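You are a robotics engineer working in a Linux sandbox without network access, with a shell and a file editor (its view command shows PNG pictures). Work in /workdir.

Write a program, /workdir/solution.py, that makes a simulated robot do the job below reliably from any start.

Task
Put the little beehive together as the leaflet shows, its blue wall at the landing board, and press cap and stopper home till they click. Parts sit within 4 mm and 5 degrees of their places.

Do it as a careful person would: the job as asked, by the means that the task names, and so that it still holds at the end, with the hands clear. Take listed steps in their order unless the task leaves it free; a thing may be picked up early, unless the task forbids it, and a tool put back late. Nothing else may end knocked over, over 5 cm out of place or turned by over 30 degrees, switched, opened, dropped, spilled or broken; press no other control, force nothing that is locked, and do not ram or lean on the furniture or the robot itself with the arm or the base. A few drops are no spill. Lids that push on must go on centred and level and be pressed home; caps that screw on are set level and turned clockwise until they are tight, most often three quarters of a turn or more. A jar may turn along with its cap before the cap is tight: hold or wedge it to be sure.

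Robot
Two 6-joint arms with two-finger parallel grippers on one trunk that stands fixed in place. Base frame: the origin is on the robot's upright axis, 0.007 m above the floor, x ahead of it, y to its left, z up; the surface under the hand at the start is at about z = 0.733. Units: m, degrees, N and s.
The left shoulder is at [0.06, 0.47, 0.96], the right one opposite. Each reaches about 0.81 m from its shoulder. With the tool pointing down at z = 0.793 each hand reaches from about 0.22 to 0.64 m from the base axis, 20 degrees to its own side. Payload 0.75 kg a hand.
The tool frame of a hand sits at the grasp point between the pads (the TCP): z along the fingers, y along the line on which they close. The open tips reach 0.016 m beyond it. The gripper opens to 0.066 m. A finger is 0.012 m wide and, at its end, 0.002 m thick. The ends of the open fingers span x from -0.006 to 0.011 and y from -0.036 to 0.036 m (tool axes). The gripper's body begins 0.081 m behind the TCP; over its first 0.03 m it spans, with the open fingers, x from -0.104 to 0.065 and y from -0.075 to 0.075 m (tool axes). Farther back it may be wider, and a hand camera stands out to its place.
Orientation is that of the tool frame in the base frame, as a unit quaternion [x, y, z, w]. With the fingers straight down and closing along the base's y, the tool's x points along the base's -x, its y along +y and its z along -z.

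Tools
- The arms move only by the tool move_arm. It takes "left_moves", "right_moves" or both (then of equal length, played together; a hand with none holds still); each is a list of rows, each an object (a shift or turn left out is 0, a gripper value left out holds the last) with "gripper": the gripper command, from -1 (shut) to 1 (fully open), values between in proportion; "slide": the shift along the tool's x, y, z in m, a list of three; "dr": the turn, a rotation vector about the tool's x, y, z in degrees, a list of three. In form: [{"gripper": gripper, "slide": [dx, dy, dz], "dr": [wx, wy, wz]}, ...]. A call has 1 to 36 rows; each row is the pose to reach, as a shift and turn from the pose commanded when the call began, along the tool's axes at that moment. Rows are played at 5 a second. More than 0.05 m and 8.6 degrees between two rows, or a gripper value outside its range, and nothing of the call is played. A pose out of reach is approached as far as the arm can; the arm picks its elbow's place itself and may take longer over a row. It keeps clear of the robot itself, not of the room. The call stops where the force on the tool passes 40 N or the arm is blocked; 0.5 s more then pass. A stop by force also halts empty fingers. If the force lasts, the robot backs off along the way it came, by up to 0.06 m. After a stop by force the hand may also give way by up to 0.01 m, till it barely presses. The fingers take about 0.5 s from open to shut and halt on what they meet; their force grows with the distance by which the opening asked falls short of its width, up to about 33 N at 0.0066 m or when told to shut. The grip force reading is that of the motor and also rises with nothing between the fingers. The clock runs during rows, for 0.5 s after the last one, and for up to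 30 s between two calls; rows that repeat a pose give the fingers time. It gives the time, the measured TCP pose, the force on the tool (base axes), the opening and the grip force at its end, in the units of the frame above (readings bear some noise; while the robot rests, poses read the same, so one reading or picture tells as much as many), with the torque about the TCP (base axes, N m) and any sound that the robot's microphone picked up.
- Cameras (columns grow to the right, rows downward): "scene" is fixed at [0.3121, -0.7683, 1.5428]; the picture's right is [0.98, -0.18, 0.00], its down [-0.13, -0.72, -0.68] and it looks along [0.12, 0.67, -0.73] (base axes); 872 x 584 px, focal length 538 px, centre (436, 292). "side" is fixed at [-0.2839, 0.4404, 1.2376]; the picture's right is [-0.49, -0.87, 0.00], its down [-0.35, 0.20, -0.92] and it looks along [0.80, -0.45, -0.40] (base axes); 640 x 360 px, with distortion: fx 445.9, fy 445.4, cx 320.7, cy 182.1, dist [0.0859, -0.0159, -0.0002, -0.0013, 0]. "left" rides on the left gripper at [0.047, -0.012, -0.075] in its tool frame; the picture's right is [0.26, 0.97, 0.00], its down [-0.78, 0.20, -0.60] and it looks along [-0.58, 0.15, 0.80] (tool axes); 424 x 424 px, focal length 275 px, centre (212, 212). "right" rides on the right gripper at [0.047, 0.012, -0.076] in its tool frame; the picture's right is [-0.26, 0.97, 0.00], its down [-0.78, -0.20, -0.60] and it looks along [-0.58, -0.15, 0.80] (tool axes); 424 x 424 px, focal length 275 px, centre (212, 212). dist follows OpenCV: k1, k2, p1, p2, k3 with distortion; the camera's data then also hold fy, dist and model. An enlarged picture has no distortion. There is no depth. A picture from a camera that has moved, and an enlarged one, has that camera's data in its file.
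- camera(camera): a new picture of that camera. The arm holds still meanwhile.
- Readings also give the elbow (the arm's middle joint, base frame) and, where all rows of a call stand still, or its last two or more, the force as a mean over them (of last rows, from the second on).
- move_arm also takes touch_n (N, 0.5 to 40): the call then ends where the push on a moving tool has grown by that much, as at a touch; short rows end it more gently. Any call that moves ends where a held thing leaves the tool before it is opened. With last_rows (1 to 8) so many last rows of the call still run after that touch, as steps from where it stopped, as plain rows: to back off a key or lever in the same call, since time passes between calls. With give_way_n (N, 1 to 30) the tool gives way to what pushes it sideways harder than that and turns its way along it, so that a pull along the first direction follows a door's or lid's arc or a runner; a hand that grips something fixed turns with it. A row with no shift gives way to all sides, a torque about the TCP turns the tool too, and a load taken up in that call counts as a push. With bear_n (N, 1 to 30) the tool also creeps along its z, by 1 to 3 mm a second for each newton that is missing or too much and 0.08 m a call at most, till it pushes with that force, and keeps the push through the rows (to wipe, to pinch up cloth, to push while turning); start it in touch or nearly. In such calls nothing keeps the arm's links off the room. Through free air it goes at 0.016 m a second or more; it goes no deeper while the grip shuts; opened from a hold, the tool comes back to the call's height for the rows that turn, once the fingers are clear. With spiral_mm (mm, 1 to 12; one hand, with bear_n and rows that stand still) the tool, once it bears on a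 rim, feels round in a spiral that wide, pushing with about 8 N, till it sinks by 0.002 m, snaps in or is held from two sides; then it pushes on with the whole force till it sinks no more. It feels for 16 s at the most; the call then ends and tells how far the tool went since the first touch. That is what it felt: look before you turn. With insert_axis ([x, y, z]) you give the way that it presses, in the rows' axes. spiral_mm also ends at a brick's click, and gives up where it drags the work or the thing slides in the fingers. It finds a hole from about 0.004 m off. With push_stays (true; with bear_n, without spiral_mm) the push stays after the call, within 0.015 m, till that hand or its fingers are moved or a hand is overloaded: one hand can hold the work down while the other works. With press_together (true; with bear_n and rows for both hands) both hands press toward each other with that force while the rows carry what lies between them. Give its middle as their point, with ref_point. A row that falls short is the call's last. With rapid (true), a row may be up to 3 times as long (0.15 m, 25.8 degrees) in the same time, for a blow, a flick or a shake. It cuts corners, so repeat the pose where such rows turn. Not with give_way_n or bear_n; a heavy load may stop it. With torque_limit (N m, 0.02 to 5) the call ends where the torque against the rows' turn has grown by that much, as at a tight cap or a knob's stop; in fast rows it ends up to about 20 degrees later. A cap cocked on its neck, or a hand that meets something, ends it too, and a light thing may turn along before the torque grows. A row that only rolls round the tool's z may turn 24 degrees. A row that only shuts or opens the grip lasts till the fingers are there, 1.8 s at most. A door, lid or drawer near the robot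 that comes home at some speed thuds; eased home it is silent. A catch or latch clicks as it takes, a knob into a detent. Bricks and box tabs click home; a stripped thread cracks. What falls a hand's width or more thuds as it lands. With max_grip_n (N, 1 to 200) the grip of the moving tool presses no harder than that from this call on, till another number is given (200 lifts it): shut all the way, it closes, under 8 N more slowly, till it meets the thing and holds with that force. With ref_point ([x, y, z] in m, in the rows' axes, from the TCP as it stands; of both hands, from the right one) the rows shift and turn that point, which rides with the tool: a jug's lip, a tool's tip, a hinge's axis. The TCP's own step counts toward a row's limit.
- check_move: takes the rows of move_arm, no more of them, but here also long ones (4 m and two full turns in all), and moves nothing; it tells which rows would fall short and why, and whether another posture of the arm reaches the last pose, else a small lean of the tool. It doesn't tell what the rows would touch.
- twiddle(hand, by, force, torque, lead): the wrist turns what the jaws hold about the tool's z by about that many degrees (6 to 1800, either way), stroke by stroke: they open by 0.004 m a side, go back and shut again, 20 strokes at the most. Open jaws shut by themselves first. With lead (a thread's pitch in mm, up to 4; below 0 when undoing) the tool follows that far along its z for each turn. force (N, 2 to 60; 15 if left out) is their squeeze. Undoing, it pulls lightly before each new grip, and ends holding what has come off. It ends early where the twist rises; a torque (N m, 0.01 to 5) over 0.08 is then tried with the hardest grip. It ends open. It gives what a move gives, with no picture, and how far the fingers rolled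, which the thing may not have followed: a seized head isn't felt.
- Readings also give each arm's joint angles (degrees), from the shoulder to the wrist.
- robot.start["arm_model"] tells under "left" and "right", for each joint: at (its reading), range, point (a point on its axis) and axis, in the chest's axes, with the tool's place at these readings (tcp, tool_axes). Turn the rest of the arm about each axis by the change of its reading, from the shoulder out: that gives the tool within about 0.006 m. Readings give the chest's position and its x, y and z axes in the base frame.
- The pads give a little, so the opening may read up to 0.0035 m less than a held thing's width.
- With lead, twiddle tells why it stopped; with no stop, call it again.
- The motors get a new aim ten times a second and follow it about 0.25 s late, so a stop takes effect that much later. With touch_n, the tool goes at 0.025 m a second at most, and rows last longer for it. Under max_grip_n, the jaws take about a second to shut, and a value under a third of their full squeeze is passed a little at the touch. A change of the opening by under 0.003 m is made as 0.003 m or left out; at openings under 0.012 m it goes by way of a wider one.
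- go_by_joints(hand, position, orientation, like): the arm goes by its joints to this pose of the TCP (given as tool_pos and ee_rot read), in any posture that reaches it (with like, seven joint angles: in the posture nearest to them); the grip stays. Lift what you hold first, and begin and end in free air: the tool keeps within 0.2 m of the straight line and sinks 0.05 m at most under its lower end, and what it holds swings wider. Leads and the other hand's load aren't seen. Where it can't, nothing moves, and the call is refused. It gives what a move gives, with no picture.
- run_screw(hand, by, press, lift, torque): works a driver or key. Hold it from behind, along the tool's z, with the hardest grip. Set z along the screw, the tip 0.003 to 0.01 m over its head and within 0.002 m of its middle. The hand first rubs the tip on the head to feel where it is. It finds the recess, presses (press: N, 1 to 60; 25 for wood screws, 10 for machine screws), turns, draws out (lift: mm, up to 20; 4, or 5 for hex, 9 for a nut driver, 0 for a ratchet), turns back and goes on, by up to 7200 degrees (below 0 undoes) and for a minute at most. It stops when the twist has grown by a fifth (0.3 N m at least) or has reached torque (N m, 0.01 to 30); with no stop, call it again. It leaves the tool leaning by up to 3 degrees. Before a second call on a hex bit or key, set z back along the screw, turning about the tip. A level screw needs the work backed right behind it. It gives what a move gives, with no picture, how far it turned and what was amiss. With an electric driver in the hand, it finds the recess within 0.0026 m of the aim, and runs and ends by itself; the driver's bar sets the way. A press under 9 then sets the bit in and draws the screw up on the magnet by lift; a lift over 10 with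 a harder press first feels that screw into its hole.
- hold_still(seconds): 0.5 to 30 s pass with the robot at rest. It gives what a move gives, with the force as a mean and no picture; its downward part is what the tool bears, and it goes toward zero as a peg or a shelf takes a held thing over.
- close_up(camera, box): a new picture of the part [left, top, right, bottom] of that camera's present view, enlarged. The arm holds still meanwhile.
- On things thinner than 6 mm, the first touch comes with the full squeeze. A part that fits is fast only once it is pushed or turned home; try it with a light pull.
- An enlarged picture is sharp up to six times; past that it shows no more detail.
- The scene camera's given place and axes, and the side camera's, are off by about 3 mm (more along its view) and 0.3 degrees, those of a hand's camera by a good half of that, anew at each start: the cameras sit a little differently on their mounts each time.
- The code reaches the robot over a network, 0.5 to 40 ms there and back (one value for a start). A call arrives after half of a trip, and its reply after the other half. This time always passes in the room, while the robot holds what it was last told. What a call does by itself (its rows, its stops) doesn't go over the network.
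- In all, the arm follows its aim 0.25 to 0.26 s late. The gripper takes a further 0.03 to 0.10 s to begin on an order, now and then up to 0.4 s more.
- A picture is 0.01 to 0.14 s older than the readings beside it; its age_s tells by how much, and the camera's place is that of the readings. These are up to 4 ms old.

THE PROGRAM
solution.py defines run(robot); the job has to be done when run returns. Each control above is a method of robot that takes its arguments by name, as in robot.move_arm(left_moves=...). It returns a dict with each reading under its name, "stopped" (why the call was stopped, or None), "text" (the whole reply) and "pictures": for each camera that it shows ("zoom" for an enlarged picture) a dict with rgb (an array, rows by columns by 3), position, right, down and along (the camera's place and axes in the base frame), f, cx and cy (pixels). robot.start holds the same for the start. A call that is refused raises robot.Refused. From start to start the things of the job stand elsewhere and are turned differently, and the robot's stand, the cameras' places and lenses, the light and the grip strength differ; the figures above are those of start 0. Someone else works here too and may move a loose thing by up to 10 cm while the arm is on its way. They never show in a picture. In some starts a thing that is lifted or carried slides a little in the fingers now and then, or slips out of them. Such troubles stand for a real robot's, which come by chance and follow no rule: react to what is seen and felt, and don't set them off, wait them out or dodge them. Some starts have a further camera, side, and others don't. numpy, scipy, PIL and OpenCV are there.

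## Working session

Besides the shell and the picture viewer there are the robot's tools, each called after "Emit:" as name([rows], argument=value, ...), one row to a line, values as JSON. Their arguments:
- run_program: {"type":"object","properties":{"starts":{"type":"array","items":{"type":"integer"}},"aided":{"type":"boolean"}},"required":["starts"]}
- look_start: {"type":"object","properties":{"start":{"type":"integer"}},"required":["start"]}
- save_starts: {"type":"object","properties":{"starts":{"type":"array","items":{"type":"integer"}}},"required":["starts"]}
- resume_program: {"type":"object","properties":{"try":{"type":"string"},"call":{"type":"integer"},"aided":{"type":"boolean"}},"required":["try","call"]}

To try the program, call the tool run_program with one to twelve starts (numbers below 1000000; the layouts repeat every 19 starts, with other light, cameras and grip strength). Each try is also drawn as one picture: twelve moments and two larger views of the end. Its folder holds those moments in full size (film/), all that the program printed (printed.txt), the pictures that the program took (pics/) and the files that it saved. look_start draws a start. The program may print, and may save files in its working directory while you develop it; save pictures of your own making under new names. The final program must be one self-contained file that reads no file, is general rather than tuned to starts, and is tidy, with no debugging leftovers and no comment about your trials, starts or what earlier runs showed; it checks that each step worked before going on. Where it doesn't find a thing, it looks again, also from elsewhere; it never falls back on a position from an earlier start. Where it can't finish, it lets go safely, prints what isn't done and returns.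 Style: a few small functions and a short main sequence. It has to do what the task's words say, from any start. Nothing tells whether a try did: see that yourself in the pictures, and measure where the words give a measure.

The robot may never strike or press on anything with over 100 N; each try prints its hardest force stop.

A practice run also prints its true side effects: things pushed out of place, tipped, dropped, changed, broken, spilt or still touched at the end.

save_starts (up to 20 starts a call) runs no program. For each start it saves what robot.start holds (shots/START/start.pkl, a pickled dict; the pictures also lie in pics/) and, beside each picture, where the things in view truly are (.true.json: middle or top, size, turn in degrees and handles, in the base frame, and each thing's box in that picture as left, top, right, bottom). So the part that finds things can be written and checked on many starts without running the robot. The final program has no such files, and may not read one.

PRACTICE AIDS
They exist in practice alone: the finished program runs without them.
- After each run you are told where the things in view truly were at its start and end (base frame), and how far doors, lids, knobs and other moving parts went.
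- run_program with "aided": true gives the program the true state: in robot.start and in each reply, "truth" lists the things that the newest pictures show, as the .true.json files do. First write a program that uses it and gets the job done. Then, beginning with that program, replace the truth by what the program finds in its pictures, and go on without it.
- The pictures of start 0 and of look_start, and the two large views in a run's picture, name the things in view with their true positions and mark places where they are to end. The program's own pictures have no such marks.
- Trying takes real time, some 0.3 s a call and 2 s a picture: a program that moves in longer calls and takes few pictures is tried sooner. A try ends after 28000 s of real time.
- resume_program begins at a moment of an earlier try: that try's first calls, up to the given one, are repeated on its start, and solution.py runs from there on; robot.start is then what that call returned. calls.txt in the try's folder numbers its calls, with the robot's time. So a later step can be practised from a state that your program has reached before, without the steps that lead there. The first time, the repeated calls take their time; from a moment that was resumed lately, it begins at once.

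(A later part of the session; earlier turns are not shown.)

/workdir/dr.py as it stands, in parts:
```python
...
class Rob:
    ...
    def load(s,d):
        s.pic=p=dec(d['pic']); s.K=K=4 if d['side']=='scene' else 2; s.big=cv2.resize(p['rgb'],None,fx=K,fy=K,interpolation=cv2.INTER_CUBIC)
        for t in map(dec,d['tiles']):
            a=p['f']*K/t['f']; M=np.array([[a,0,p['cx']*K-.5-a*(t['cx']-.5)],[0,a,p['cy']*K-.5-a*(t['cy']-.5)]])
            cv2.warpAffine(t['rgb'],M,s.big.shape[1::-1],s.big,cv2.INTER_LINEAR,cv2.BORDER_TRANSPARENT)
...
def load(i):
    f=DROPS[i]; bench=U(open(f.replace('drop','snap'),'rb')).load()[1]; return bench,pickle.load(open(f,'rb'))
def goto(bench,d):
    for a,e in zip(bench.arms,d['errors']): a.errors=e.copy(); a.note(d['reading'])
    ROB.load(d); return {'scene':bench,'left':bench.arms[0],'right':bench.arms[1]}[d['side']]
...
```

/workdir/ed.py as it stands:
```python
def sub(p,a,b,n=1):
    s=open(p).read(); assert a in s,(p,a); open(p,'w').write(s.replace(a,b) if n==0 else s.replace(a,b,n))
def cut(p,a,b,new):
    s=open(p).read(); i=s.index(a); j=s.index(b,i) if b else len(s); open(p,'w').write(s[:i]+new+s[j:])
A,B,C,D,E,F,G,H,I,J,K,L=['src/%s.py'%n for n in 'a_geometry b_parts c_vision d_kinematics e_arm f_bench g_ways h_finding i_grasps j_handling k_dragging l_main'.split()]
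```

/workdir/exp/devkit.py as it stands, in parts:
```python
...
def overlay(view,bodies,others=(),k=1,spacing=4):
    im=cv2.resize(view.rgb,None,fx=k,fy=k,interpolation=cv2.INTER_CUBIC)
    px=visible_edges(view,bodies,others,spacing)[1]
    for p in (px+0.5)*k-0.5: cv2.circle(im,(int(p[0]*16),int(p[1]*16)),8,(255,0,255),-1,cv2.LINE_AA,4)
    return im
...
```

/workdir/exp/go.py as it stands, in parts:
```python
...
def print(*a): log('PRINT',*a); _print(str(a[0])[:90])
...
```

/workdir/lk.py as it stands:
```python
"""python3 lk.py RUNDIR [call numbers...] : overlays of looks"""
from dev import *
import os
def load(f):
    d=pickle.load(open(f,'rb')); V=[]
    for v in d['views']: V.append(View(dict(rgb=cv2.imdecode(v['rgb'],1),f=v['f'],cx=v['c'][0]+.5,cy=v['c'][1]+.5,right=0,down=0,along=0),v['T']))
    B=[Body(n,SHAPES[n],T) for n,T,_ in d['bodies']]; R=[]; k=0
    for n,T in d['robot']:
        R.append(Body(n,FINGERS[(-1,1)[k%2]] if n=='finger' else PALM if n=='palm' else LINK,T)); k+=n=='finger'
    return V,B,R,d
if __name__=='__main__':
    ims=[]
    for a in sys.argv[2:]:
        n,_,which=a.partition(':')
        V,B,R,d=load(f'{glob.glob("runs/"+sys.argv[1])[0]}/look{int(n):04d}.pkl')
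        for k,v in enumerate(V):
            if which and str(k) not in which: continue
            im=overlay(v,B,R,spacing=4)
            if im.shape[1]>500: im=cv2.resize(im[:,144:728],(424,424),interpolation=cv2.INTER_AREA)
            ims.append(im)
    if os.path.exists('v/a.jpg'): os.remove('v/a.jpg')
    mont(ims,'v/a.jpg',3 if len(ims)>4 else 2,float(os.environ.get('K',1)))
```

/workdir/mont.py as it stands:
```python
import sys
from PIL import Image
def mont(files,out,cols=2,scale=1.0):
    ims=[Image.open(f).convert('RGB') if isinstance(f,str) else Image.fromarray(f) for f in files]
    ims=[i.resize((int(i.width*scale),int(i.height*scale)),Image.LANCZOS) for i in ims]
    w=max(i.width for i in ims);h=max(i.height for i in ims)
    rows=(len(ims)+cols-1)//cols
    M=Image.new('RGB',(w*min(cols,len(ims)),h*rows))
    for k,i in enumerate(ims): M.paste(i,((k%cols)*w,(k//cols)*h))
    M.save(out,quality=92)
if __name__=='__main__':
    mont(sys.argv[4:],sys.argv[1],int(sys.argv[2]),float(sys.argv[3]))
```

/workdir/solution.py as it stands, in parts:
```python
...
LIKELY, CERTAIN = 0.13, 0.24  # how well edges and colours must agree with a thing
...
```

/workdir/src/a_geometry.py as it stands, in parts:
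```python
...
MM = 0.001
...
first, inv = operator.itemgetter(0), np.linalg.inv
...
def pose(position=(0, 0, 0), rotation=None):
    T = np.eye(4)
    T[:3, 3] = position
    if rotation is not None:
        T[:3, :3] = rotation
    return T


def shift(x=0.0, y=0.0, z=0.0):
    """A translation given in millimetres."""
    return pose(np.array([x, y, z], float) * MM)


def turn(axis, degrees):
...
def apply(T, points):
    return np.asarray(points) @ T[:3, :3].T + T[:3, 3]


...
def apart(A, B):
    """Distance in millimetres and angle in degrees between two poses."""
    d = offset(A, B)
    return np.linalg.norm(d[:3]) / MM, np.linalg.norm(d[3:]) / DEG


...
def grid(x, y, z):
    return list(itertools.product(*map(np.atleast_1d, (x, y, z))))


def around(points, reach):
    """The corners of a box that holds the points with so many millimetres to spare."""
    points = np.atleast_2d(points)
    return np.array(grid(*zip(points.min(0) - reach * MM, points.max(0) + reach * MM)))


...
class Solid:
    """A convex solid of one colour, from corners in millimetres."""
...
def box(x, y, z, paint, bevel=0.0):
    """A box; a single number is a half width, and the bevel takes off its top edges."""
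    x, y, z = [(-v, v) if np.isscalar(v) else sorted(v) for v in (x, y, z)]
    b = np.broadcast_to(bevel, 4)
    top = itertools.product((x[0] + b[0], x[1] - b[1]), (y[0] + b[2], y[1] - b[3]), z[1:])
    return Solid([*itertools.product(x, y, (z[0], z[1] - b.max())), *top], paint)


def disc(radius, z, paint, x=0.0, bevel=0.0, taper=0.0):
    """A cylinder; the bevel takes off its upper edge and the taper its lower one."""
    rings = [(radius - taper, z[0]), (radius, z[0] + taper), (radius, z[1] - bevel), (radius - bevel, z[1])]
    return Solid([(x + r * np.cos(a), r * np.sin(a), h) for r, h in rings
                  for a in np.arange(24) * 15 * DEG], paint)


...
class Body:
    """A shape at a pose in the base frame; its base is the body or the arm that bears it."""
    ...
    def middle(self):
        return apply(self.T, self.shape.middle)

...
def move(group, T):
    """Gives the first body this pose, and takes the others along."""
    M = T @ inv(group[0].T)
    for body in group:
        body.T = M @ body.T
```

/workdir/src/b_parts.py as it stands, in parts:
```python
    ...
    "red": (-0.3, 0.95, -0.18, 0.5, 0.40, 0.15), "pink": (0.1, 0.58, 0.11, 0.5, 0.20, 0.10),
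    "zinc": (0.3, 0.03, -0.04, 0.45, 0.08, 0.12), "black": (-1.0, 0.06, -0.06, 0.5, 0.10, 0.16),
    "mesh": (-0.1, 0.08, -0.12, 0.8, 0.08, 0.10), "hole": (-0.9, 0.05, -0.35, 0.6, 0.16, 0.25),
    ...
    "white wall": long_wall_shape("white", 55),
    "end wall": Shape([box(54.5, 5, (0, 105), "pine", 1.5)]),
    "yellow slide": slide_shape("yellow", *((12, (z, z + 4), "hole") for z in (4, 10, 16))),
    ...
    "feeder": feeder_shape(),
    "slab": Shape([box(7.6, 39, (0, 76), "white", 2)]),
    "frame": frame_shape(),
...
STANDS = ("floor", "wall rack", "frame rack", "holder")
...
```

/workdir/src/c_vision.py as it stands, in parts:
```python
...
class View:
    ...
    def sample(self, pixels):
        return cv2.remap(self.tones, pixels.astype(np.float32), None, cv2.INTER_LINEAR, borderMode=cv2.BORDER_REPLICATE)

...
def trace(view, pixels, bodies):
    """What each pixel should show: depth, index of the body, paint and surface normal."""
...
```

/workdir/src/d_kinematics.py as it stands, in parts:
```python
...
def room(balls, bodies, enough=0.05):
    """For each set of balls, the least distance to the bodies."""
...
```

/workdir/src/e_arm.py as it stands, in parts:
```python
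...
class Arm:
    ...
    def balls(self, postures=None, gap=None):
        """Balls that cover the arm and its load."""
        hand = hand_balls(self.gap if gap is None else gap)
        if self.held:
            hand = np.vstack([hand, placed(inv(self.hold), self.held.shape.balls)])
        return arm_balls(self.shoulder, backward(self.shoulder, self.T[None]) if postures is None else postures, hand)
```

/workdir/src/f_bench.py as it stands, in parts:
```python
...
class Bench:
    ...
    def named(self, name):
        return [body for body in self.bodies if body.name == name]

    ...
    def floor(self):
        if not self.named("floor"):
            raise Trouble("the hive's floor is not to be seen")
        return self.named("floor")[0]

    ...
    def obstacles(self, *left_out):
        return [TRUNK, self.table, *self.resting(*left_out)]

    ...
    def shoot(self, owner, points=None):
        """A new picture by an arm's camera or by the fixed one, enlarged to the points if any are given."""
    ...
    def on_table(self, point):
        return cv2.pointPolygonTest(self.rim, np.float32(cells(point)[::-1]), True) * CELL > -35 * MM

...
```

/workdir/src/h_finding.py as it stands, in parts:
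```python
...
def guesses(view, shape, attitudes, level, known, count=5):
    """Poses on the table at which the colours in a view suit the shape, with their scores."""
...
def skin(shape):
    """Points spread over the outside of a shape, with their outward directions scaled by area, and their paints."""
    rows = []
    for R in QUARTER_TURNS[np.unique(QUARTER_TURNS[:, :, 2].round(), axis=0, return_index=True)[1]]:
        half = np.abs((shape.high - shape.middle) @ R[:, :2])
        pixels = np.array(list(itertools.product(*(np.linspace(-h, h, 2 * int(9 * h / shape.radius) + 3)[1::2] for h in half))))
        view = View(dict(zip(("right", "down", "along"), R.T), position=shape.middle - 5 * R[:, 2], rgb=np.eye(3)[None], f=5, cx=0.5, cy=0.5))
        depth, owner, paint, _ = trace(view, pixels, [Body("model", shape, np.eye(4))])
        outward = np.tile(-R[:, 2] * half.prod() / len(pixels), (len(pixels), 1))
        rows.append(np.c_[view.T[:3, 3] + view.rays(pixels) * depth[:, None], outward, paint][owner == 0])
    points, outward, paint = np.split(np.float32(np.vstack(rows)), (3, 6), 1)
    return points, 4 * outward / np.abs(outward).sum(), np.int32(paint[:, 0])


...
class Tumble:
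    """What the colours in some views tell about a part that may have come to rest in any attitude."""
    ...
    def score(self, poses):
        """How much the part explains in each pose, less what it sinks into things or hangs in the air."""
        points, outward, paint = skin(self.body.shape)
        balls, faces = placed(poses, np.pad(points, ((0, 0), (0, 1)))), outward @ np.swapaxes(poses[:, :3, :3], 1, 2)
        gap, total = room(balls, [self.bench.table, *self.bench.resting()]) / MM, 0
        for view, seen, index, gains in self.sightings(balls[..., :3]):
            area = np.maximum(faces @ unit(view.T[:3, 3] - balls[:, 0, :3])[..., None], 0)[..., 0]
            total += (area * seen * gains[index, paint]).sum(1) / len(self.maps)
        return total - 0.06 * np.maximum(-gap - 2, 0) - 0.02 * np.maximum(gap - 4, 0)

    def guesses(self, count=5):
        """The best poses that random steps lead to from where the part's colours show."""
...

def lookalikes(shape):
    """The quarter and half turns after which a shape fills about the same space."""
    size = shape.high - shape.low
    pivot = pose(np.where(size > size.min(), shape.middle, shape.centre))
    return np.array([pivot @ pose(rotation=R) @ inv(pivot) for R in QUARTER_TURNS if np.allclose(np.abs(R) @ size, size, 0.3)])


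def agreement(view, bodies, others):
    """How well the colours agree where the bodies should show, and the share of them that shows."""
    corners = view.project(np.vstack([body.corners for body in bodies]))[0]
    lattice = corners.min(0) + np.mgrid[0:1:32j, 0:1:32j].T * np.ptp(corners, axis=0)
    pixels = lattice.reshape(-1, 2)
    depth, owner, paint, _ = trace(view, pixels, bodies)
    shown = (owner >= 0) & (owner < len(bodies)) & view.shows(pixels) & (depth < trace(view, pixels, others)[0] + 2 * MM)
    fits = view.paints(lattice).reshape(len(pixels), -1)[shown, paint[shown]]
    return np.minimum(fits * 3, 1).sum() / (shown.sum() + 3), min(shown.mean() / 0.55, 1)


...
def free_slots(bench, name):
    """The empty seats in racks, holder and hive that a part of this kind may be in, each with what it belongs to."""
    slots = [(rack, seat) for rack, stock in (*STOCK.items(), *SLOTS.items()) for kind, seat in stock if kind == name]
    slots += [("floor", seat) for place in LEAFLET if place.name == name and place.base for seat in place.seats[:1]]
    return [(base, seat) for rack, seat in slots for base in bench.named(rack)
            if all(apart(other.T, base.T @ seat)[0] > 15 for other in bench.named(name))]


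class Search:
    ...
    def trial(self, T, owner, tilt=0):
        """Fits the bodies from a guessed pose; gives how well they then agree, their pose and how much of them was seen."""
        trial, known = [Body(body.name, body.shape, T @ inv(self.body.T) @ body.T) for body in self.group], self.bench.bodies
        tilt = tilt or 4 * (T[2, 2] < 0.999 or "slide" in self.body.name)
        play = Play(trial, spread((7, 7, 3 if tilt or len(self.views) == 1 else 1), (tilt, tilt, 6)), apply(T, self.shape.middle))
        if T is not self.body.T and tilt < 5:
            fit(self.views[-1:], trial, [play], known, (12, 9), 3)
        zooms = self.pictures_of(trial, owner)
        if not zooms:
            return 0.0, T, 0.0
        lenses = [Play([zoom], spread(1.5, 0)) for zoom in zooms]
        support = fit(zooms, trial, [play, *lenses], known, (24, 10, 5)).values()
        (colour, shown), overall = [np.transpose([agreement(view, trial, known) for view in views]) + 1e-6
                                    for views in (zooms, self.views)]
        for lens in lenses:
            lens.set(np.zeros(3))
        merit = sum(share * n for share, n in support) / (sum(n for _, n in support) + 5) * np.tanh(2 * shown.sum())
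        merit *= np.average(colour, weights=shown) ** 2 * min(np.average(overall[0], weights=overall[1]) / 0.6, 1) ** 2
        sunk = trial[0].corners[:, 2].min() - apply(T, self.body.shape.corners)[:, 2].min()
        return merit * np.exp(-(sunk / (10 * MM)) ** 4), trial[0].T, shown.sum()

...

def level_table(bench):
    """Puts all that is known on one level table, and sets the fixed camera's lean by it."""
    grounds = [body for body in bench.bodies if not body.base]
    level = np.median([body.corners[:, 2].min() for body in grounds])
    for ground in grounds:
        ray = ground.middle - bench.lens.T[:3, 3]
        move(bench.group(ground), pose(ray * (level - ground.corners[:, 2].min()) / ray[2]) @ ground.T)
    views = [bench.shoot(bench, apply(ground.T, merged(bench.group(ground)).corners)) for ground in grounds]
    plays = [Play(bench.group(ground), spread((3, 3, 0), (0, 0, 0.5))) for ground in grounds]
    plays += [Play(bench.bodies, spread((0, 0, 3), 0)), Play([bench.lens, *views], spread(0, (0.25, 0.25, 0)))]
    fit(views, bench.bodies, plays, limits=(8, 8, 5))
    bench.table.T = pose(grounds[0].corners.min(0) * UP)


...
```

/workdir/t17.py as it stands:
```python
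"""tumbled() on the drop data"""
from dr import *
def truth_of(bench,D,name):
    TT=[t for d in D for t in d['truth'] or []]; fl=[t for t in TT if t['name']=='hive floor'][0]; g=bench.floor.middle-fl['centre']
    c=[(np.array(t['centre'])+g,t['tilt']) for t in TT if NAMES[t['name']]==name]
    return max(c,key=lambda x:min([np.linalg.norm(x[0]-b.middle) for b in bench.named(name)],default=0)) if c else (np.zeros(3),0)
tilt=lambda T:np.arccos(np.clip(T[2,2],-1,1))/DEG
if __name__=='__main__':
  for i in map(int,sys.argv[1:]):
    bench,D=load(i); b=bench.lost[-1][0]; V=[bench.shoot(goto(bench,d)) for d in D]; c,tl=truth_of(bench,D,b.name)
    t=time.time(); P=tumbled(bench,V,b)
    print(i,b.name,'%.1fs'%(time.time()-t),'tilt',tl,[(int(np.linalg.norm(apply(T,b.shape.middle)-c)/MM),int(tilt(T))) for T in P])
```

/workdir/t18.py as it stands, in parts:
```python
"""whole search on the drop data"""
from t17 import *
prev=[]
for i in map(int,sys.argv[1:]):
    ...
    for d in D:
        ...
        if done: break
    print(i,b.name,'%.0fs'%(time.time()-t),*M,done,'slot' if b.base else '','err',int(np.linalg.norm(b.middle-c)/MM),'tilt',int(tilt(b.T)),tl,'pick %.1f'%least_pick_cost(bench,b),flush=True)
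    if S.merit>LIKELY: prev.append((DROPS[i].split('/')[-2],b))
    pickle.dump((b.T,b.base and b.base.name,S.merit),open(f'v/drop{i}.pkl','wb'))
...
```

View /workdir/v/a.jpg

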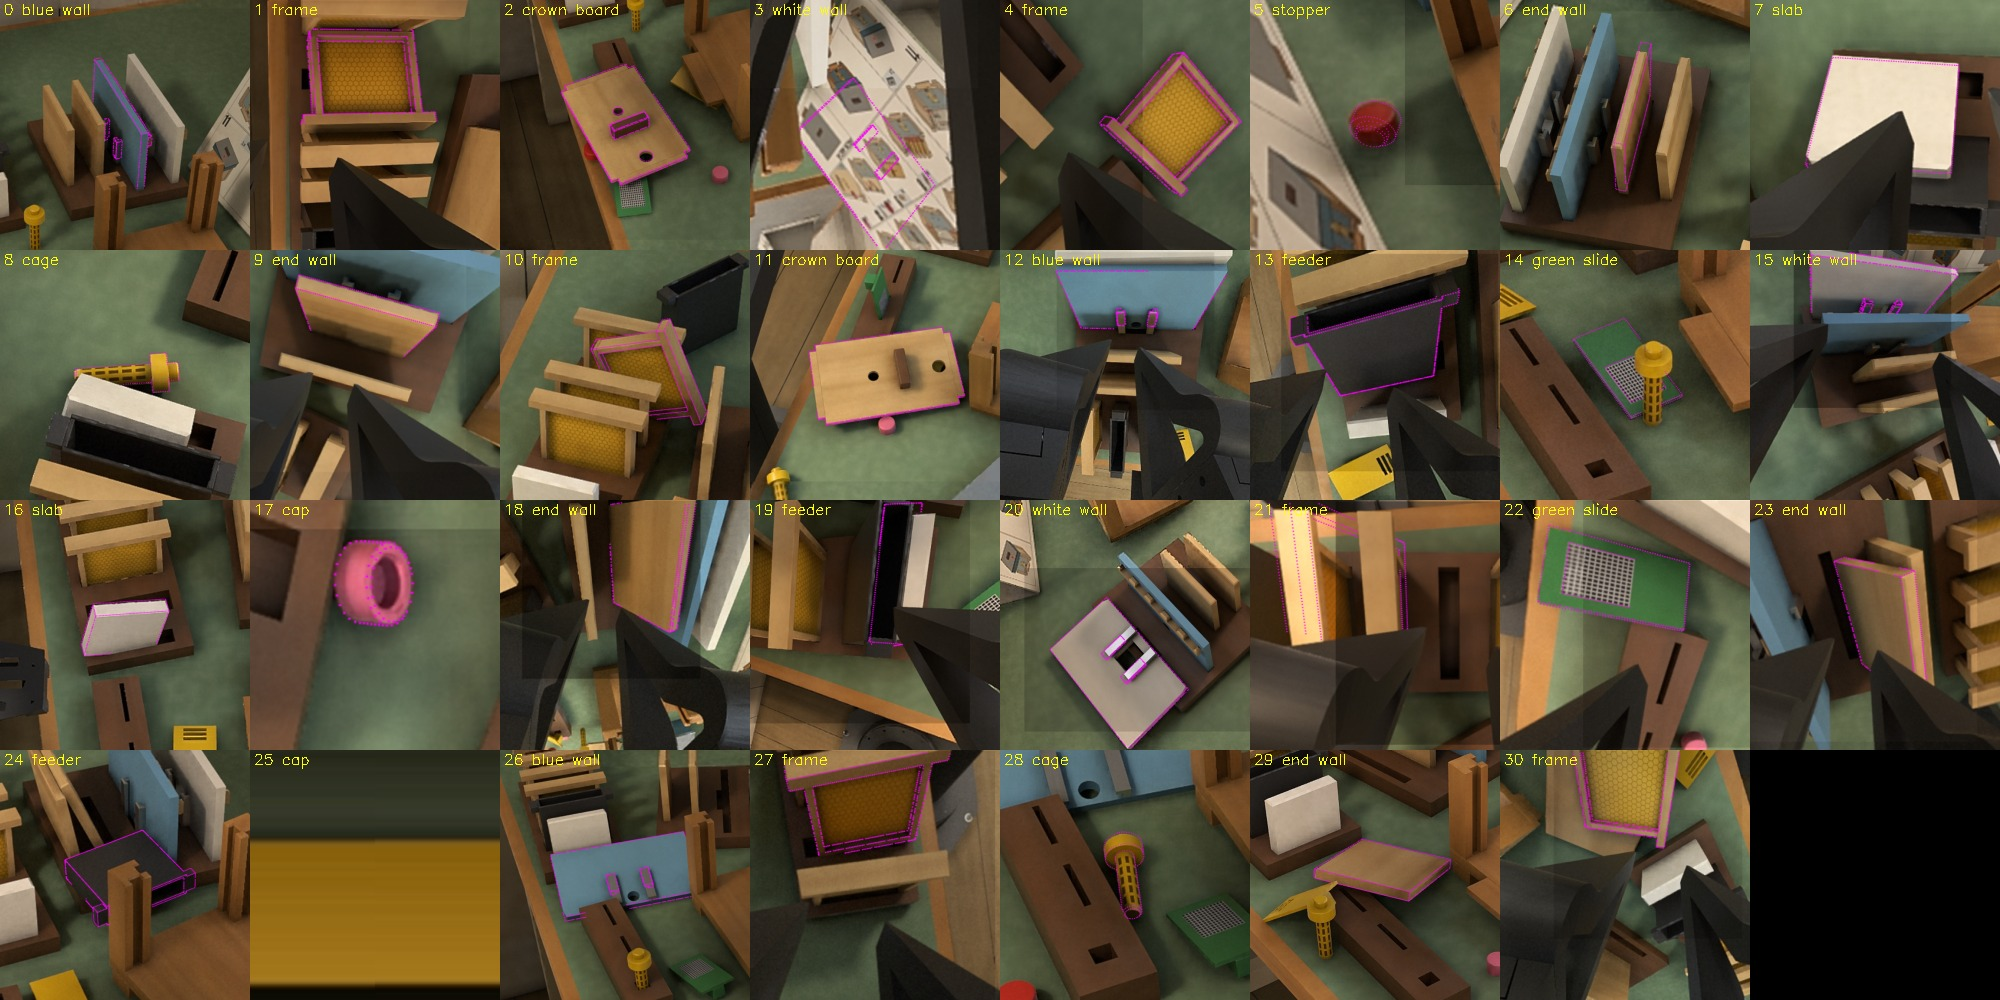

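```bash
cd /workdir && cat zo.py | head -20; grep "look end\|look slab" runs/032_start4/log.txt | cut -c1-60; python3 - <<'E'
import pickle,cv2,glob,numpy as np
from mont import mont
ims=[]
for f in ('runs/032_start4/look0129.pkl','runs/032_start4/look0138.pkl','runs/032_start4/look0226.pkl','runs/032_start9/look0136.pkl','runs/032_start9/look0225.pkl'):
    try: d=pickle.load(open(f,'rb'))
    except Exception as e: print(e); continue
    for v in d['views']:
        im=cv2.imdecode(v['rgb'],1)
        if v['f']>300 and im.shape[0]==im.shape[1]: ims.append(cv2.resize(im,(424,424)))
mont(ims[:8],'v/a.jpg',4,1)
E
```

```text
"""python3 zo.py RUN radius_mm call:view ... : crops about the looked-at part"""
from lk import *
ims=[]
for a in sys.argv[3:]:
    n,k=a.split(':')
    V,B,R,d=load(glob.glob(f'runs/{sys.argv[1]}*/look{int(n):04d}.pkl')[0]); b=B[d['part']]
    for j in k:
        v=V[int(j)]; px=v.project(b.middle)[0]; r=v.f*float(sys.argv[2])*MM/v.project(b.middle)[1]; K=200/r
        im=overlay(v,B,R,k=K,spacing=2); c=(px*K).astype(int)+400
        ims.append(cv2.copyMakeBorder(im,400,400,400,400,0)[c[1]-200:c[1]+200,c[0]-200:c[0]+200])
os.remove('v/a.jpg'); mont(ims,'v/a.jpg',3,1)
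[93 88] look end wall 0.44/622 moved [-0.5 -0.3 -0.1  0.2  0
[98 91] look end wall 0.47/638 moved [-0.1 -0.1 -0.1 -0.1 -0
[110 99] look end wall 0.43/497 moved [-1.2  0.   0.6  0.2  
[129 125] look end wall 0.53/494 moved [ 0.2  0.6  0.9  0.  
[138 130] look end wall 0.53/475 moved [-21.3  10.6  -0.3  -
[152 151] look end wall 0.58/347 moved [ 0.3  0.3  0.9 -0.1 
[162 159] look end wall 0.52/215 moved [-18.1   8.4   0.4  -
[177 178] look slab 0.46/598 moved [-0.2  1.   0.   0.  -0.1
[182 181] look slab 0.49/590 moved [ 0.2  0.3 -0.2 -0.1  0. 
[192 188] look slab 0.49/554 moved [ 0.4  1.7  0.4  1.3 -0.1
[215 218] look slab 0.69/173 moved [-0.   0.1  0.9 -0.9 -0.6
[226 224] look slab 0.64/174 moved [-21.8   5.8  -0.    0.8 
[244 246] look slab 0.69/232 moved [-0.2  1.3 -0.7 -0.1  0.5
[256 255] look slab 0.55/246 moved [-22.1   7.8   1.4  -0.6 
```

View /workdir/v/a.jpg

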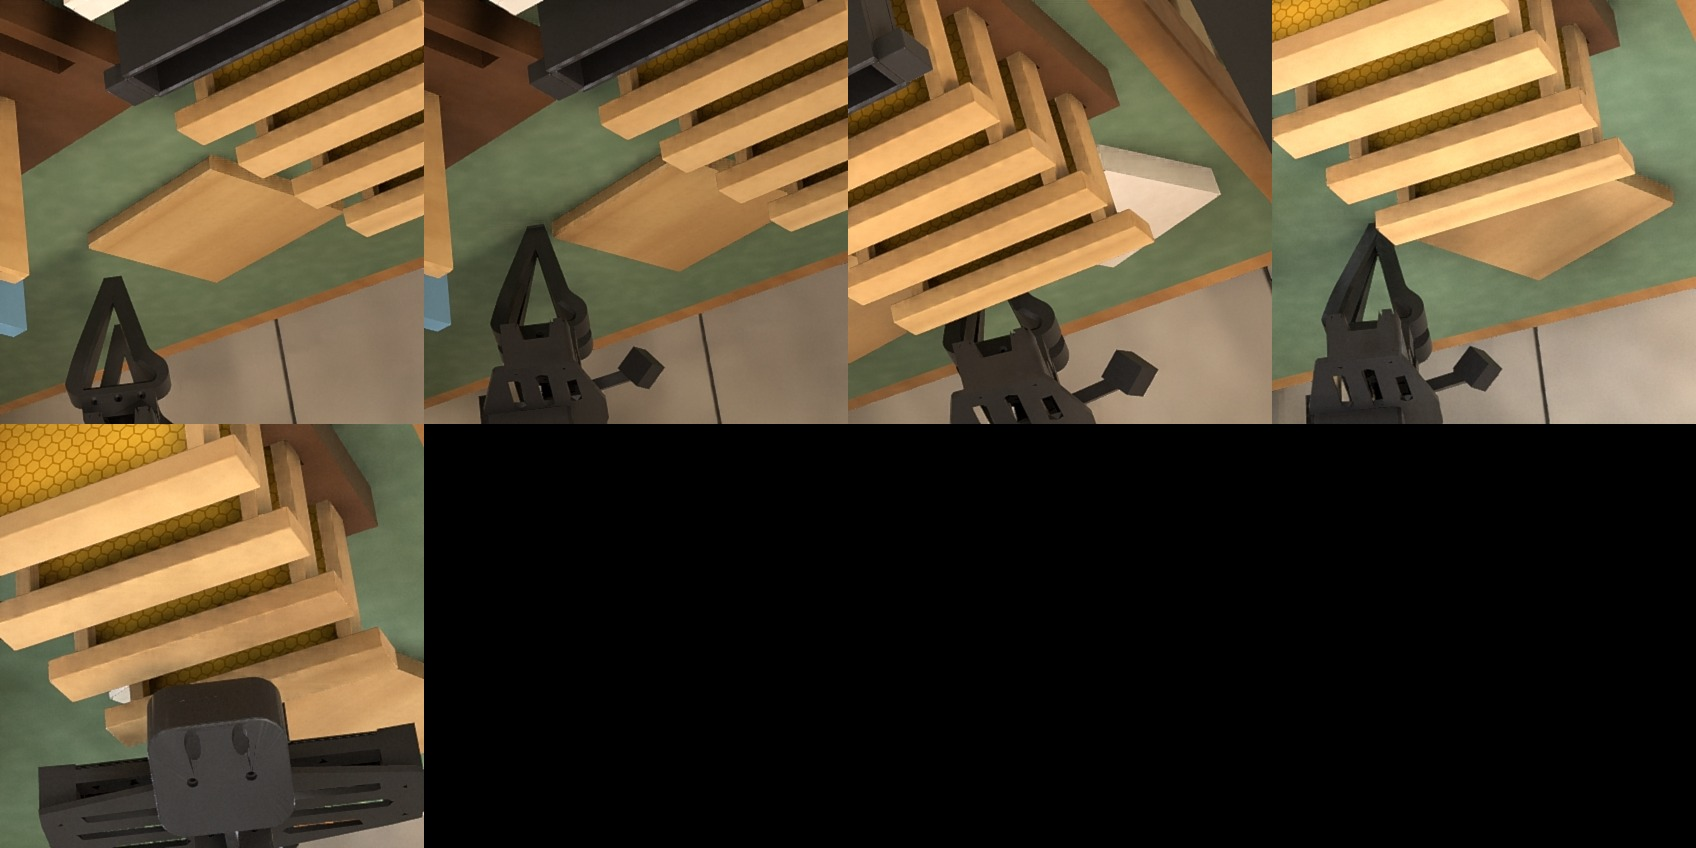

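```bash
cd /workdir && cat > /tmp/e.py <<'E'
from ed import *
sub(A,'''def disc(radius''','''def plate(x, y, height, paint, bevel):
    """An upright plate with bevels round its top and its foot."""
    return Solid(grid((-x, x), (-y, y), (bevel, height - bevel)) + grid((bevel - x, x - bevel), (bevel - y, y - bevel), (0, height)), paint)


def disc(radius''')
sub(B,'box(54.5, 5, (0, 105), "pine", 1.5)','plate(54.5, 5, 105, "pine", 1.5)')
sub(B,'box(7.6, 39, (0, 76), "white", 2)','plate(7.6, 39, 76, "white", 2)')
cut(H,"        gap, total = room(balls","        for view, seen, index","""        racks = [body for body in self.bench.bodies if body.name in STANDS[1:]]
        gap, pocket = room(balls, self.bench.obstacles(*racks)) / MM, room(balls, racks) / MM
        total = -0.06 * np.maximum(-np.minimum(gap + 2, pocket + 14), 0) - 0.02 * np.maximum(np.minimum(gap, pocket) - 4, 0)
        total -= 2 * np.linalg.norm(balls[:, :, :2].mean(1) - self.body.middle[:2], axis=1)
""")
sub(H,"        return total - 0.06 * np.maximum(-gap - 2, 0) - 0.02 * np.maximum(gap - 4, 0)","        return total")
cut(H,"def lookalikes","def agreement",'''def lookalikes(shape, same):
    """The quarter and half turns after which a shape is the very same, or else those after which it fills about the same space."""
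    size = shape.high - shape.low
    pivot = pose(np.where(size > size.min(), shape.middle, shape.centre))
    turns = [pivot @ pose(rotation=R) @ inv(pivot) for R in QUARTER_TURNS if np.allclose(np.abs(R) @ size, size, 0.3)]
    change = lambda T: np.linalg.norm(apply(T, shape.corners)[:, None] - shape.corners, axis=2).min(1).max()
    return [T for T in turns if (change(T) < 0.5 * MM) == same]


''')
cut(H,"        return merit * np.exp(-(sunk","def level_table",'''        return merit * np.exp(-(sunk / (10 * MM)) ** 4) * (1.6 if self.base_at(trial[0].T) else 1), trial[0].T, shown.sum()

    def base_at(self, T):
        """The rack, holder or hive in whose slot the part sits at this pose, if any."""
        slots = free_slots(self.bench, self.body.name)
        return next((base for base, seat in slots if np.less(apart(T, base.T @ seat), (8, 14)).all()), None)

    def with_tumbles(self, found, owner):
        """Adds trials in any attitude, and weighs all trials by how much of the views they explain."""
        shape, last = self.body.shape, self.last[0]
        tumble = Tumble(self.bench, self.views[-5:], Body(self.body.name, shape, last))
        trial = lambda T, tilt: self.trial(min((T @ M for M in lookalikes(shape, True)), key=lambda T: apart(T, last)[1]), owner, tilt)

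        def weighed(trials):
            scores = tumble.score(np.array([T for _, T, _ in trials]))
            self.dbg = [(m, s, T) for (m, T, *_), s in zip(trials, scores)]
            weights = np.exp(2 * (scores - scores.max()) / max(scores.max(), 1)) * np.clip(scores.max() / 0.15, 0.01, 1)
            return [(merit * weight * (1 + 0.05 * T[:3, 2] @ last[:3, 2]), T, seen) for (merit, T, seen), weight in zip(trials, weights)]

        found = found + [trial(T, 7) for T in tumble.guesses()]
        best = max(weighed(found), key=first)[1]
        return weighed(found + [trial(best @ M, 5) for M in lookalikes(shape, False)])

    def go_on(self, owner, view):
        """Puts the bodies where they agree best with this view and the earlier ones; tells whether that is certain."""
        bench, body = self.bench, self.body
        self.views.append(view)
        ranked = guesses(view, self.shape, self.attitudes, bench.table.T[2, 3], bench.bodies)
        ranked = sorted((guess for guess in ranked if bench.on_table(apply(guess[1], self.shape.middle))), key=first)[::-1]
        starts = [body.T] * int(self.merit > 0) + self.last
        for score, T in ranked:
            new = not any(np.less(apart(T, other), (25, 20)).all() for other in starts)
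            if new and len(starts) < 8 and score > max(0.42, ranked[0][0] - 0.15):
                starts.append(T)
        found = [(0.0, body.T, 0.0), *(self.trial(T, owner) for T in starts)]
        found += [self.trial(base.T @ seat, owner, 4 * len(self.last)) for base, seat in free_slots(bench, body.name)]
        if starts and body.name == "floor":
            found.append(self.trial(max(found, key=first)[1] @ turn("z", 180), owner))
        if self.last and body.name not in STANDS and len(self.views) > 1:
            found = self.with_tumbles(found, owner)
        self.merit, T, seen = max(found, key=first)
        body.base = self.base_at(T)
        move(self.group, T)
        return self.merit > CERTAIN and seen > 1.1


''')
sub('t18.py',"    if S.merit>LIKELY","    if os.getenv('V'): print([(int(100*m),int(100*s),int(np.linalg.norm(apply(T,b.shape.middle)-c)/MM),int(tilt(T))) for m,s,T in S.dbg])\n    if S.merit>LIKELY")
E
PYTHONPATH=$PYTHONPATH:/workdir python3 /tmp/e.py; ./par2 t18.py | sed 's/ pick.*//'
```

```text
0 blue wall 13s 50 22/64 53/47 True slot err 1 tilt 0 0
1 frame 28s 5 16/166 19/211 20/240 19/217 False  err 2 tilt 59 60
2 crown board 4s 34 42/254 True  err 1 tilt 0 0
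3 white wall 19s 36 36/29 18/19 30/16 True slot err 2 tilt 8 9
4 frame 12s 1 39/239 41/255 True  err 1 tilt 87 89
5 stopper 25s 14 12/107 13/55 12/27 17/50 False  err 1067 tilt 4 0
6 end wall 8s 27 24/53 True slot err 0 tilt 0 0
7 slab 7s 23 43/178 True  err 0 tilt 42 42
8 cage 4s 38 42/230 True  err 2 tilt 82 83
9 end wall 7s 51 54/69 True slot err 0 tilt 9 10
10 frame 8s 7 29/77 True  err 3 tilt 66 67
11 crown board 5s 46 45/358 True  err 18 tilt 169 11
12 blue wall 7s 3 30/234 True  err 1 tilt 31 32
13 feeder 20s 19 47/240 46/183 50/190 True  err 2 tilt 36 37
14 green slide 6s 41 41/272 True  err 1 tilt 77 77
15 white wall 7s 42 24/87 True slot err 1 tilt 8 9
16 slab 6s 45 37/171 True  err 3 tilt 14 14
17 cap 13s 20 21/257 26/248 True  err 886 tilt 45 0
18 end wall 29s 7 15/159 18/136 18/125 18/109 False  err 7 tilt 82 23
19 feeder 26s 11 3/23 3/39 4/10 6/-19 False  err 87 tilt 174 28
20 white wall 6s 3 33/290 True  err 1 tilt 99 100
21 frame 28s 2 4/-3 0/-5 0/-18 0/-5 False  err 778 tilt 1 82
22 green slide 9s 1 29/248 29/239 True  err 1 tilt 86 86
23 end wall 20s 0 15/27 23/47 26/21 True  err 6 tilt 20 22
24 feeder 15s 34 27/103 36/110 True  err 4 tilt 88 90
25 cap 32s 20 20/146 19/85 17/96 17/112 False  err 872 tilt 94 0
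26 blue wall 7s 33 36/313 True  err 2 tilt 72 72
27 frame 7s 13 25/125 True  err 3 tilt 24 25
28 cage 5s 32 34/231 True  err 4 tilt 82 83
29 end wall 7s 14 38/250 True  err 1 tilt 89 90
30 frame 30s 36 36/167 37/156 39/113 41/127 True  err 1 tilt 85 86
```

```bash
cd /workdir && export OMP_NUM_THREADS=1 OPENBLAS_NUM_THREADS=1; (V=1 python3 t18.py 11 23 > /tmp/o1 & V=1 python3 t18.py 18 19 > /tmp/o2; wait; cat /tmp/o1 /tmp/o2 | sed 's/, /,/g'); python3 - <<'E'
from dr import *
ims=[]
for i in (19,18):
    bench,D=load(i); b=bench.lost[-1][0]; b.T=pickle.load(open(f'v/drop{i}.pkl','rb'))[0]
    for d in D:
        o=goto(bench,d); v=bench.shoot(o,around(bench.named('slab' if i==19 else 'blue wall')[0].middle,80)); im=overlay(v,bench.bodies+[b]); h,w=im.shape[:2]; ims.append(cv2.resize(im[:,(w-h)//2:(w+h)//2],(380,380),interpolation=cv2.INTER_AREA))
mont(ims,'v/a.jpg',5,1)
E
```

```text
11 crown board 5s 46 45/358 True  err 18 tilt 169 11 pick inf
[(0,341,18,169),(49,350,17,169),(0,-242,213,32),(49,358,18,169),(7,257,23,0),(49,348,18,169),(4,212,24,0),(25,224,47,169),(2,171,29,0),(46,366,16,169),(44,358,18,169),(29,337,1,10),(43,343,0,10),(49,350,17,169)]
23 end wall 22s 0 15/27 23/47 26/21 True  err 6 tilt 20 22 pick 4.3
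[(0,30,12,24),(30,21,6,20),(0,-137,65,2),(0,-178,372,179),(0,-175,377,176),(0,-177,374,0),(0,-178,374,0),(0,-189,358,90),(0,-192,358,89),(0,-81,31,5),(3,-5,48,60),(20,12,13,35),(0,-142,59,99),(15,25,6,85),(22,28,19,32),(35,12,7,90),(35,12,7,90),(35,12,7,90),(35,12,7,90)]
18 end wall 32s 7 15/159 18/136 18/125 18/109 False  err 7 tilt 82 23 pick inf
[(0,100,2,22),(20,100,2,22),(0,0,24,1),(1,-120,313,97),(1,-128,315,82),(1,-118,313,82),(1,-120,313,97),(1,-122,312,90),(0,-120,311,89),(0,5,19,3),(7,100,2,84),(3,88,25,24),(21,109,7,82),(12,117,9,93),(13,101,1,22),(13,101,1,22),(13,101,1,22),(13,101,1,22)]
19 feeder 27s 11 3/23 3/39 4/10 6/-19 False  err 87 tilt 174 28 pick 3.3
[(0,4,90,174),(13,-19,87,174),(0,-96,100,8),(0,-133,95,179),(0,-149,96,178),(0,-116,91,83),(0,-127,92,83),(0,-174,85,0),(0,-187,85,0),(3,-39,90,5),(2,16,112,13),(1,-10,99,7),(1,-3,119,11),(1,2,121,26),(2,12,124,6),(10,-59,88,20),(10,-59,88,20)]
```

View /workdir/v/a.jpg

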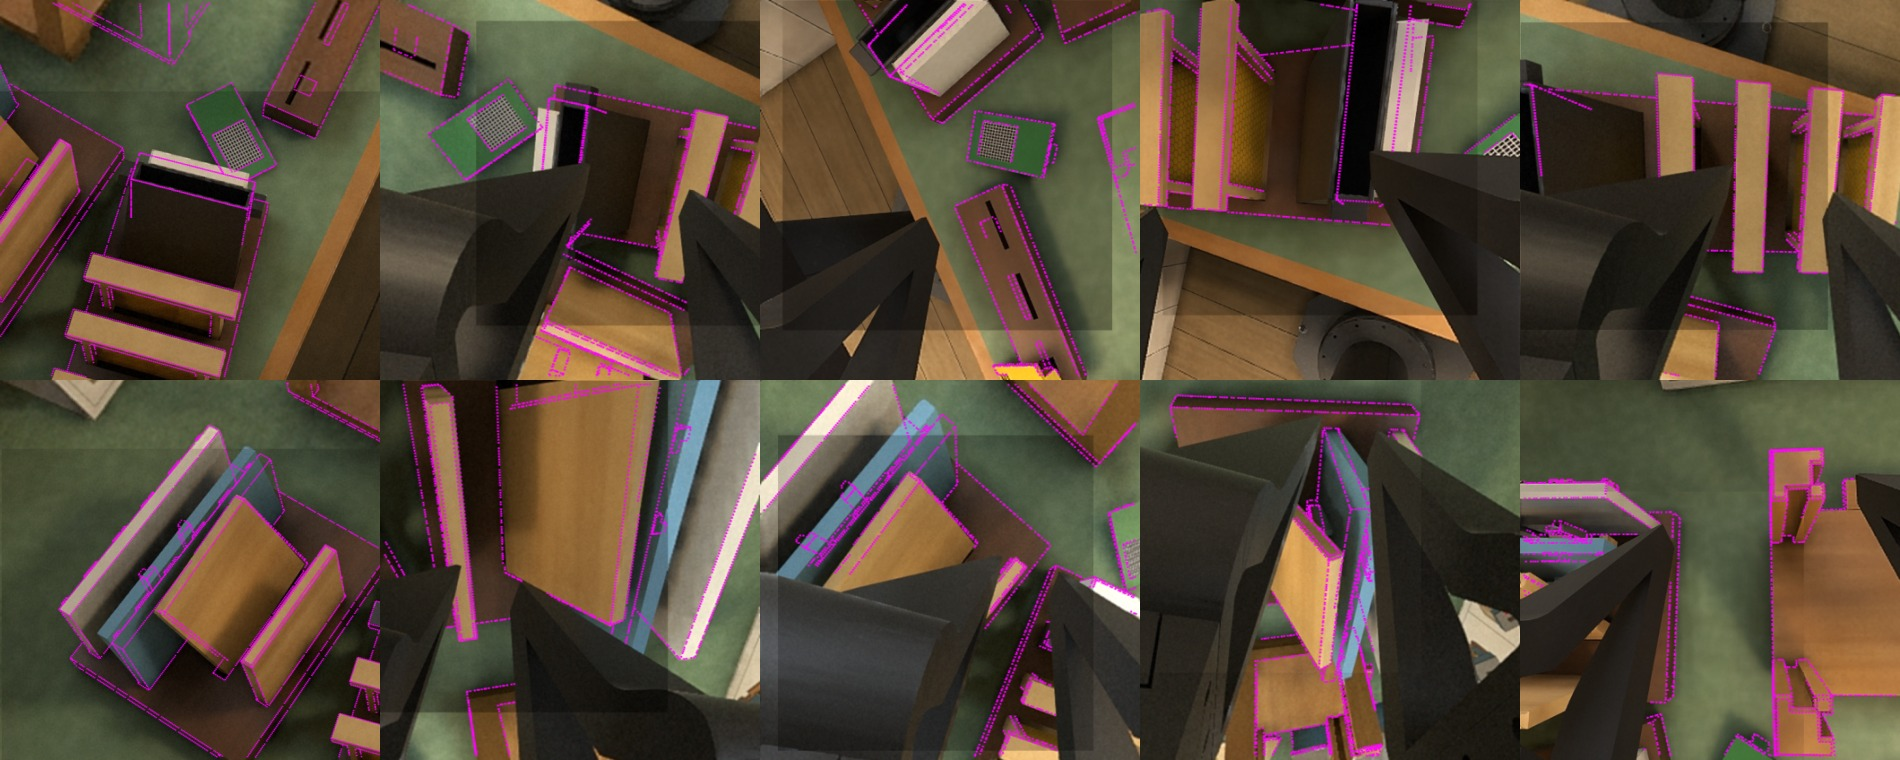

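```bash
cd /workdir && cat > /tmp/e.py <<'E'
from ed import *
sub(H,"""            return [(merit * weight * (1 + 0.05 * T[:3, 2] @ last[:3, 2]), T, seen) for (merit, T, seen), weight in zip(trials, weights)]

        found = found + [trial(T, 7) for T in tumble.guesses()]
""","""            weights *= [1.1 - min(shape.radius, 0.07) * apart(T, last)[1] / 40 for _, T, _ in trials]
            return [(merit * weight, T, seen) for (merit, T, seen), weight in zip(trials, weights)]

        below = [base.T @ seat for base, seat in free_slots(self.bench, self.body.name)]
        below = [T @ shift(z=10) @ turn("yx"[shape.high[:2].argmin()], degrees) for T in below
                 for degrees in (-40, -24, -10, 10, 24, 40) if np.linalg.norm((T - last)[:2, 3]) < 20 * MM]
        found = found + [trial(T, 7) for T in (*tumble.guesses(), *below)]
""")
sub('t17.py',"fl=[t for t in TT if t['name']=='hive floor'][0]; g=bench.floor.middle-fl['centre']","fl=[t for t in TT if t['name']=='hive roof'][0]; g=bench.named('roof')[0].middle-fl['centre']")
E
PYTHONPATH=$PYTHONPATH:/workdir python3 /tmp/e.py; ./par2 t18.py | sed 's/ pick.*//' | awk '$(NF-3)>4 || /False/ || ($NF-$(NF-1))^2>16'
```

```text
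1 frame 29s 5 16/166 18/211 19/240 18/217 False  err 1 tilt 59 60
5 stopper 27s 14 13/107 13/52 10/18 18/50 False  err 1067 tilt 4 0
11 crown board 5s 46 38/365 True  err 17 tilt 169 11
17 cap 14s 20 22/257 27/248 True  err 886 tilt 45 0
18 end wall 32s 7 15/159 19/136 20/128 17/102 False  err 3 tilt 22 23
19 feeder 30s 11 2/69 3/60 3/10 2/-19 False  err 21 tilt 174 28
21 frame 31s 2 4/-3 0/-12 2/-15 0/-6 False  err 778 tilt 0 82
23 end wall 21s 0 15/27 23/47 26/21 True  err 6 tilt 20 22
25 cap 34s 20 22/146 20/85 18/96 18/112 False  err 872 tilt 94 0
26 blue wall 7s 33 35/313 True  err 5 tilt 72 72
27 frame 7s 13 26/124 True  err 7 tilt 24 25
28 cage 5s 32 33/231 True  err 5 tilt 82 83
```

```bash
cd /workdir && export OMP_NUM_THREADS=1 OPENBLAS_NUM_THREADS=1; V=1 python3 t18.py 19 11 | sed 's/, /,/g' & python3 - <<'E'
from t17 import *
for i in (19,13,24):
    bench,D=load(i); b=bench.lost[-1][0]; c,tl=truth_of(bench,D,'feeder'); R=bench.named('frame rack')[0].T
    b.T=pose(c,R[:3,:3])@turn('y',28)@pose(-b.shape.middle) if i==19 else pickle.load(open(f'v/drop{i}.pkl','rb'))[0]
    for d in D:
        o=goto(bench,d); v=bench.shoot(o,b.corners); px=np.mgrid[:v.size[0]:8,:v.size[1]:8].T; dep,own,p,n=trace(v,px.reshape(-1,2),[b]+bench.bodies)
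        t=v.sample(px).reshape(-1,3)[own==0]
        if len(t)>20: print(i,d['side'],len(t),np.percentile(t,[15,50,85],axis=0).T.ravel(),np.array(agreement(v,[b],bench.bodies)))
E
wait
```

```text
19 scene 1540 [ 3.17  3.46  3.64  0.11  0.21  0.28 -0.51 -0.34 -0.15] [0.43 1.  ]
19 left 567 [ 3.32  3.55  3.97  0.05  0.19  0.26 -0.44 -0.33 -0.09] [0.5  0.86]
19 right 249 [ 2.78  2.99  4.29  0.05  0.11  0.15 -0.15 -0.1  -0.  ] [0.84 0.26]
19 right 592 [ 2.58  3.61  3.97  0.02  0.09  0.29 -0.47 -0.08 -0.  ] [0.68 0.98]
19 left 495 [ 3.43  3.61  3.72  0.1   0.18  0.24 -0.48 -0.29 -0.17] [0.57 0.6 ]
13 scene 838 [ 4.21  4.45  4.5   0.04  0.05  0.08 -0.06  0.01  0.03] [0.91 0.86]
13 left 723 [ 3.69  3.99  4.11  0.02  0.04  0.06 -0.09 -0.06 -0.03] [0.99 0.79]
13 left 127 [ 3.82  4.06  4.18  0.01  0.06  0.09 -0.13 -0.08 -0.04] [0.93 0.14]
13 left 754 [ 3.88  4.06  4.15  0.02  0.05  0.07 -0.09 -0.05 -0.02] [0.99 0.67]
13 left 456 [ 3.46  3.95  4.09  0.02  0.05  0.08 -0.12 -0.05 -0.02] [0.99 0.75]
24 scene 577 [ 3.54  3.85  3.96  0.04  0.09  0.13 -0.15 -0.08 -0.03] [0.96 0.7 ]
24 left 232 [ 3.78  3.93  4.01  0.05  0.09  0.12 -0.18 -0.09 -0.05] [0.88 0.24]
24 left 595 [ 3.71  4.17  4.31  0.03  0.04  0.07 -0.1   0.    0.02] [0.46 0.45]
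24 left 775 [ 4.1   4.14  4.24  0.08  0.09  0.11 -0.1  -0.08 -0.05] [0.73 0.71]
24 left 1111 [ 3.88  4.    4.07  0.05  0.07  0.09 -0.06 -0.03 -0.01] [0.79 1.  ]
19 feeder 29s 11 3/23 3/50 3/10 3/-19 False  err 21 tilt 174 28 pick 3.3
[(0,4,18,174),(13,-19,21,174),(0,-96,29,8),(0,-133,120,179),(0,-149,119,178),(0,-116,113,83),(0,-127,115,83),(0,-174,115,0),(0,-187,114,0),(3,-39,5,5),(2,19,69,4),(2,19,66,7),(3,26,53,25),(2,-19,63,22),(2,40,77,2),(0,-118,42,54),(0,-156,37,33),(0,-87,21,4),(1,-70,10,13),(11,-74,2,28),(3,-57,8,39),(10,-59,8,20),(10,-59,8,20)]
11 crown board 5s 46 38/365 True  err 17 tilt 169 11 pick inf
[(0,341,19,169),(49,350,17,169),(0,-242,213,32),(49,358,18,169),(7,257,23,0),(49,348,18,169),(4,212,25,0),(25,224,48,169),(2,171,29,0),(46,366,16,169),(44,358,18,169),(43,343,0,10),(29,337,0,10),(49,365,17,169)]
```

```bash
cd /workdir && cat > /tmp/e.py <<'E'
from ed import *
sub(B,'"black": (-1.0, 0.06, -0.06, 0.5, 0.10, 0.16)','"black": (-1.0, 0.09, -0.13, 0.5, 0.10, 0.19)')
sub(H,"""    return points, 4 * outward / np.abs(outward).sum(), np.int32(paint[:, 0])
""","""    outward /= np.sqrt(0.1 + (paint == paint.T).mean(1, keepdims=True))  # small features count for more
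    return points, 4 * outward / np.abs(outward).sum(), np.int32(paint[:, 0])
""")
E
PYTHONPATH=$PYTHONPATH:/workdir python3 /tmp/e.py; ./par2 t18.py | sed 's/ pick.*//' | awk '$(NF-3)>4 || /False/ || ($NF-$(NF-1))^2>16'
```

```text
1 frame 32s 5 21/173 18/216 18/242 19/223 False  err 1 tilt 59 60
5 stopper 26s 14 13/107 12/52 12/24 15/48 False  err 1067 tilt 3 0
11 crown board 5s 46 38/325 True  err 17 tilt 169 11
17 cap 7s 20 24/289 True  err 881 tilt 149 0
18 end wall 35s 7 14/147 19/137 20/128 22/102 False  err 3 tilt 22 23
19 feeder 30s 19 7/90 8/80 11/40 8/20 False  err 17 tilt 174 28
21 frame 32s 2 1/-11 0/-26 0/-13 0/-14 False  err 777 tilt 1 82
23 end wall 14s 0 22/34 25/61 True  err 24 tilt 32 22
24 feeder 24s 0 16/117 26/118 26/133 True  err 5 tilt 90 90
25 cap 34s 20 14/162 14/91 12/103 13/123 False  err 871 tilt 96 0
26 blue wall 7s 33 35/280 True  err 5 tilt 72 72
27 frame 8s 13 26/127 True  err 7 tilt 24 25
28 cage 5s 32 33/231 True  err 5 tilt 82 83
```

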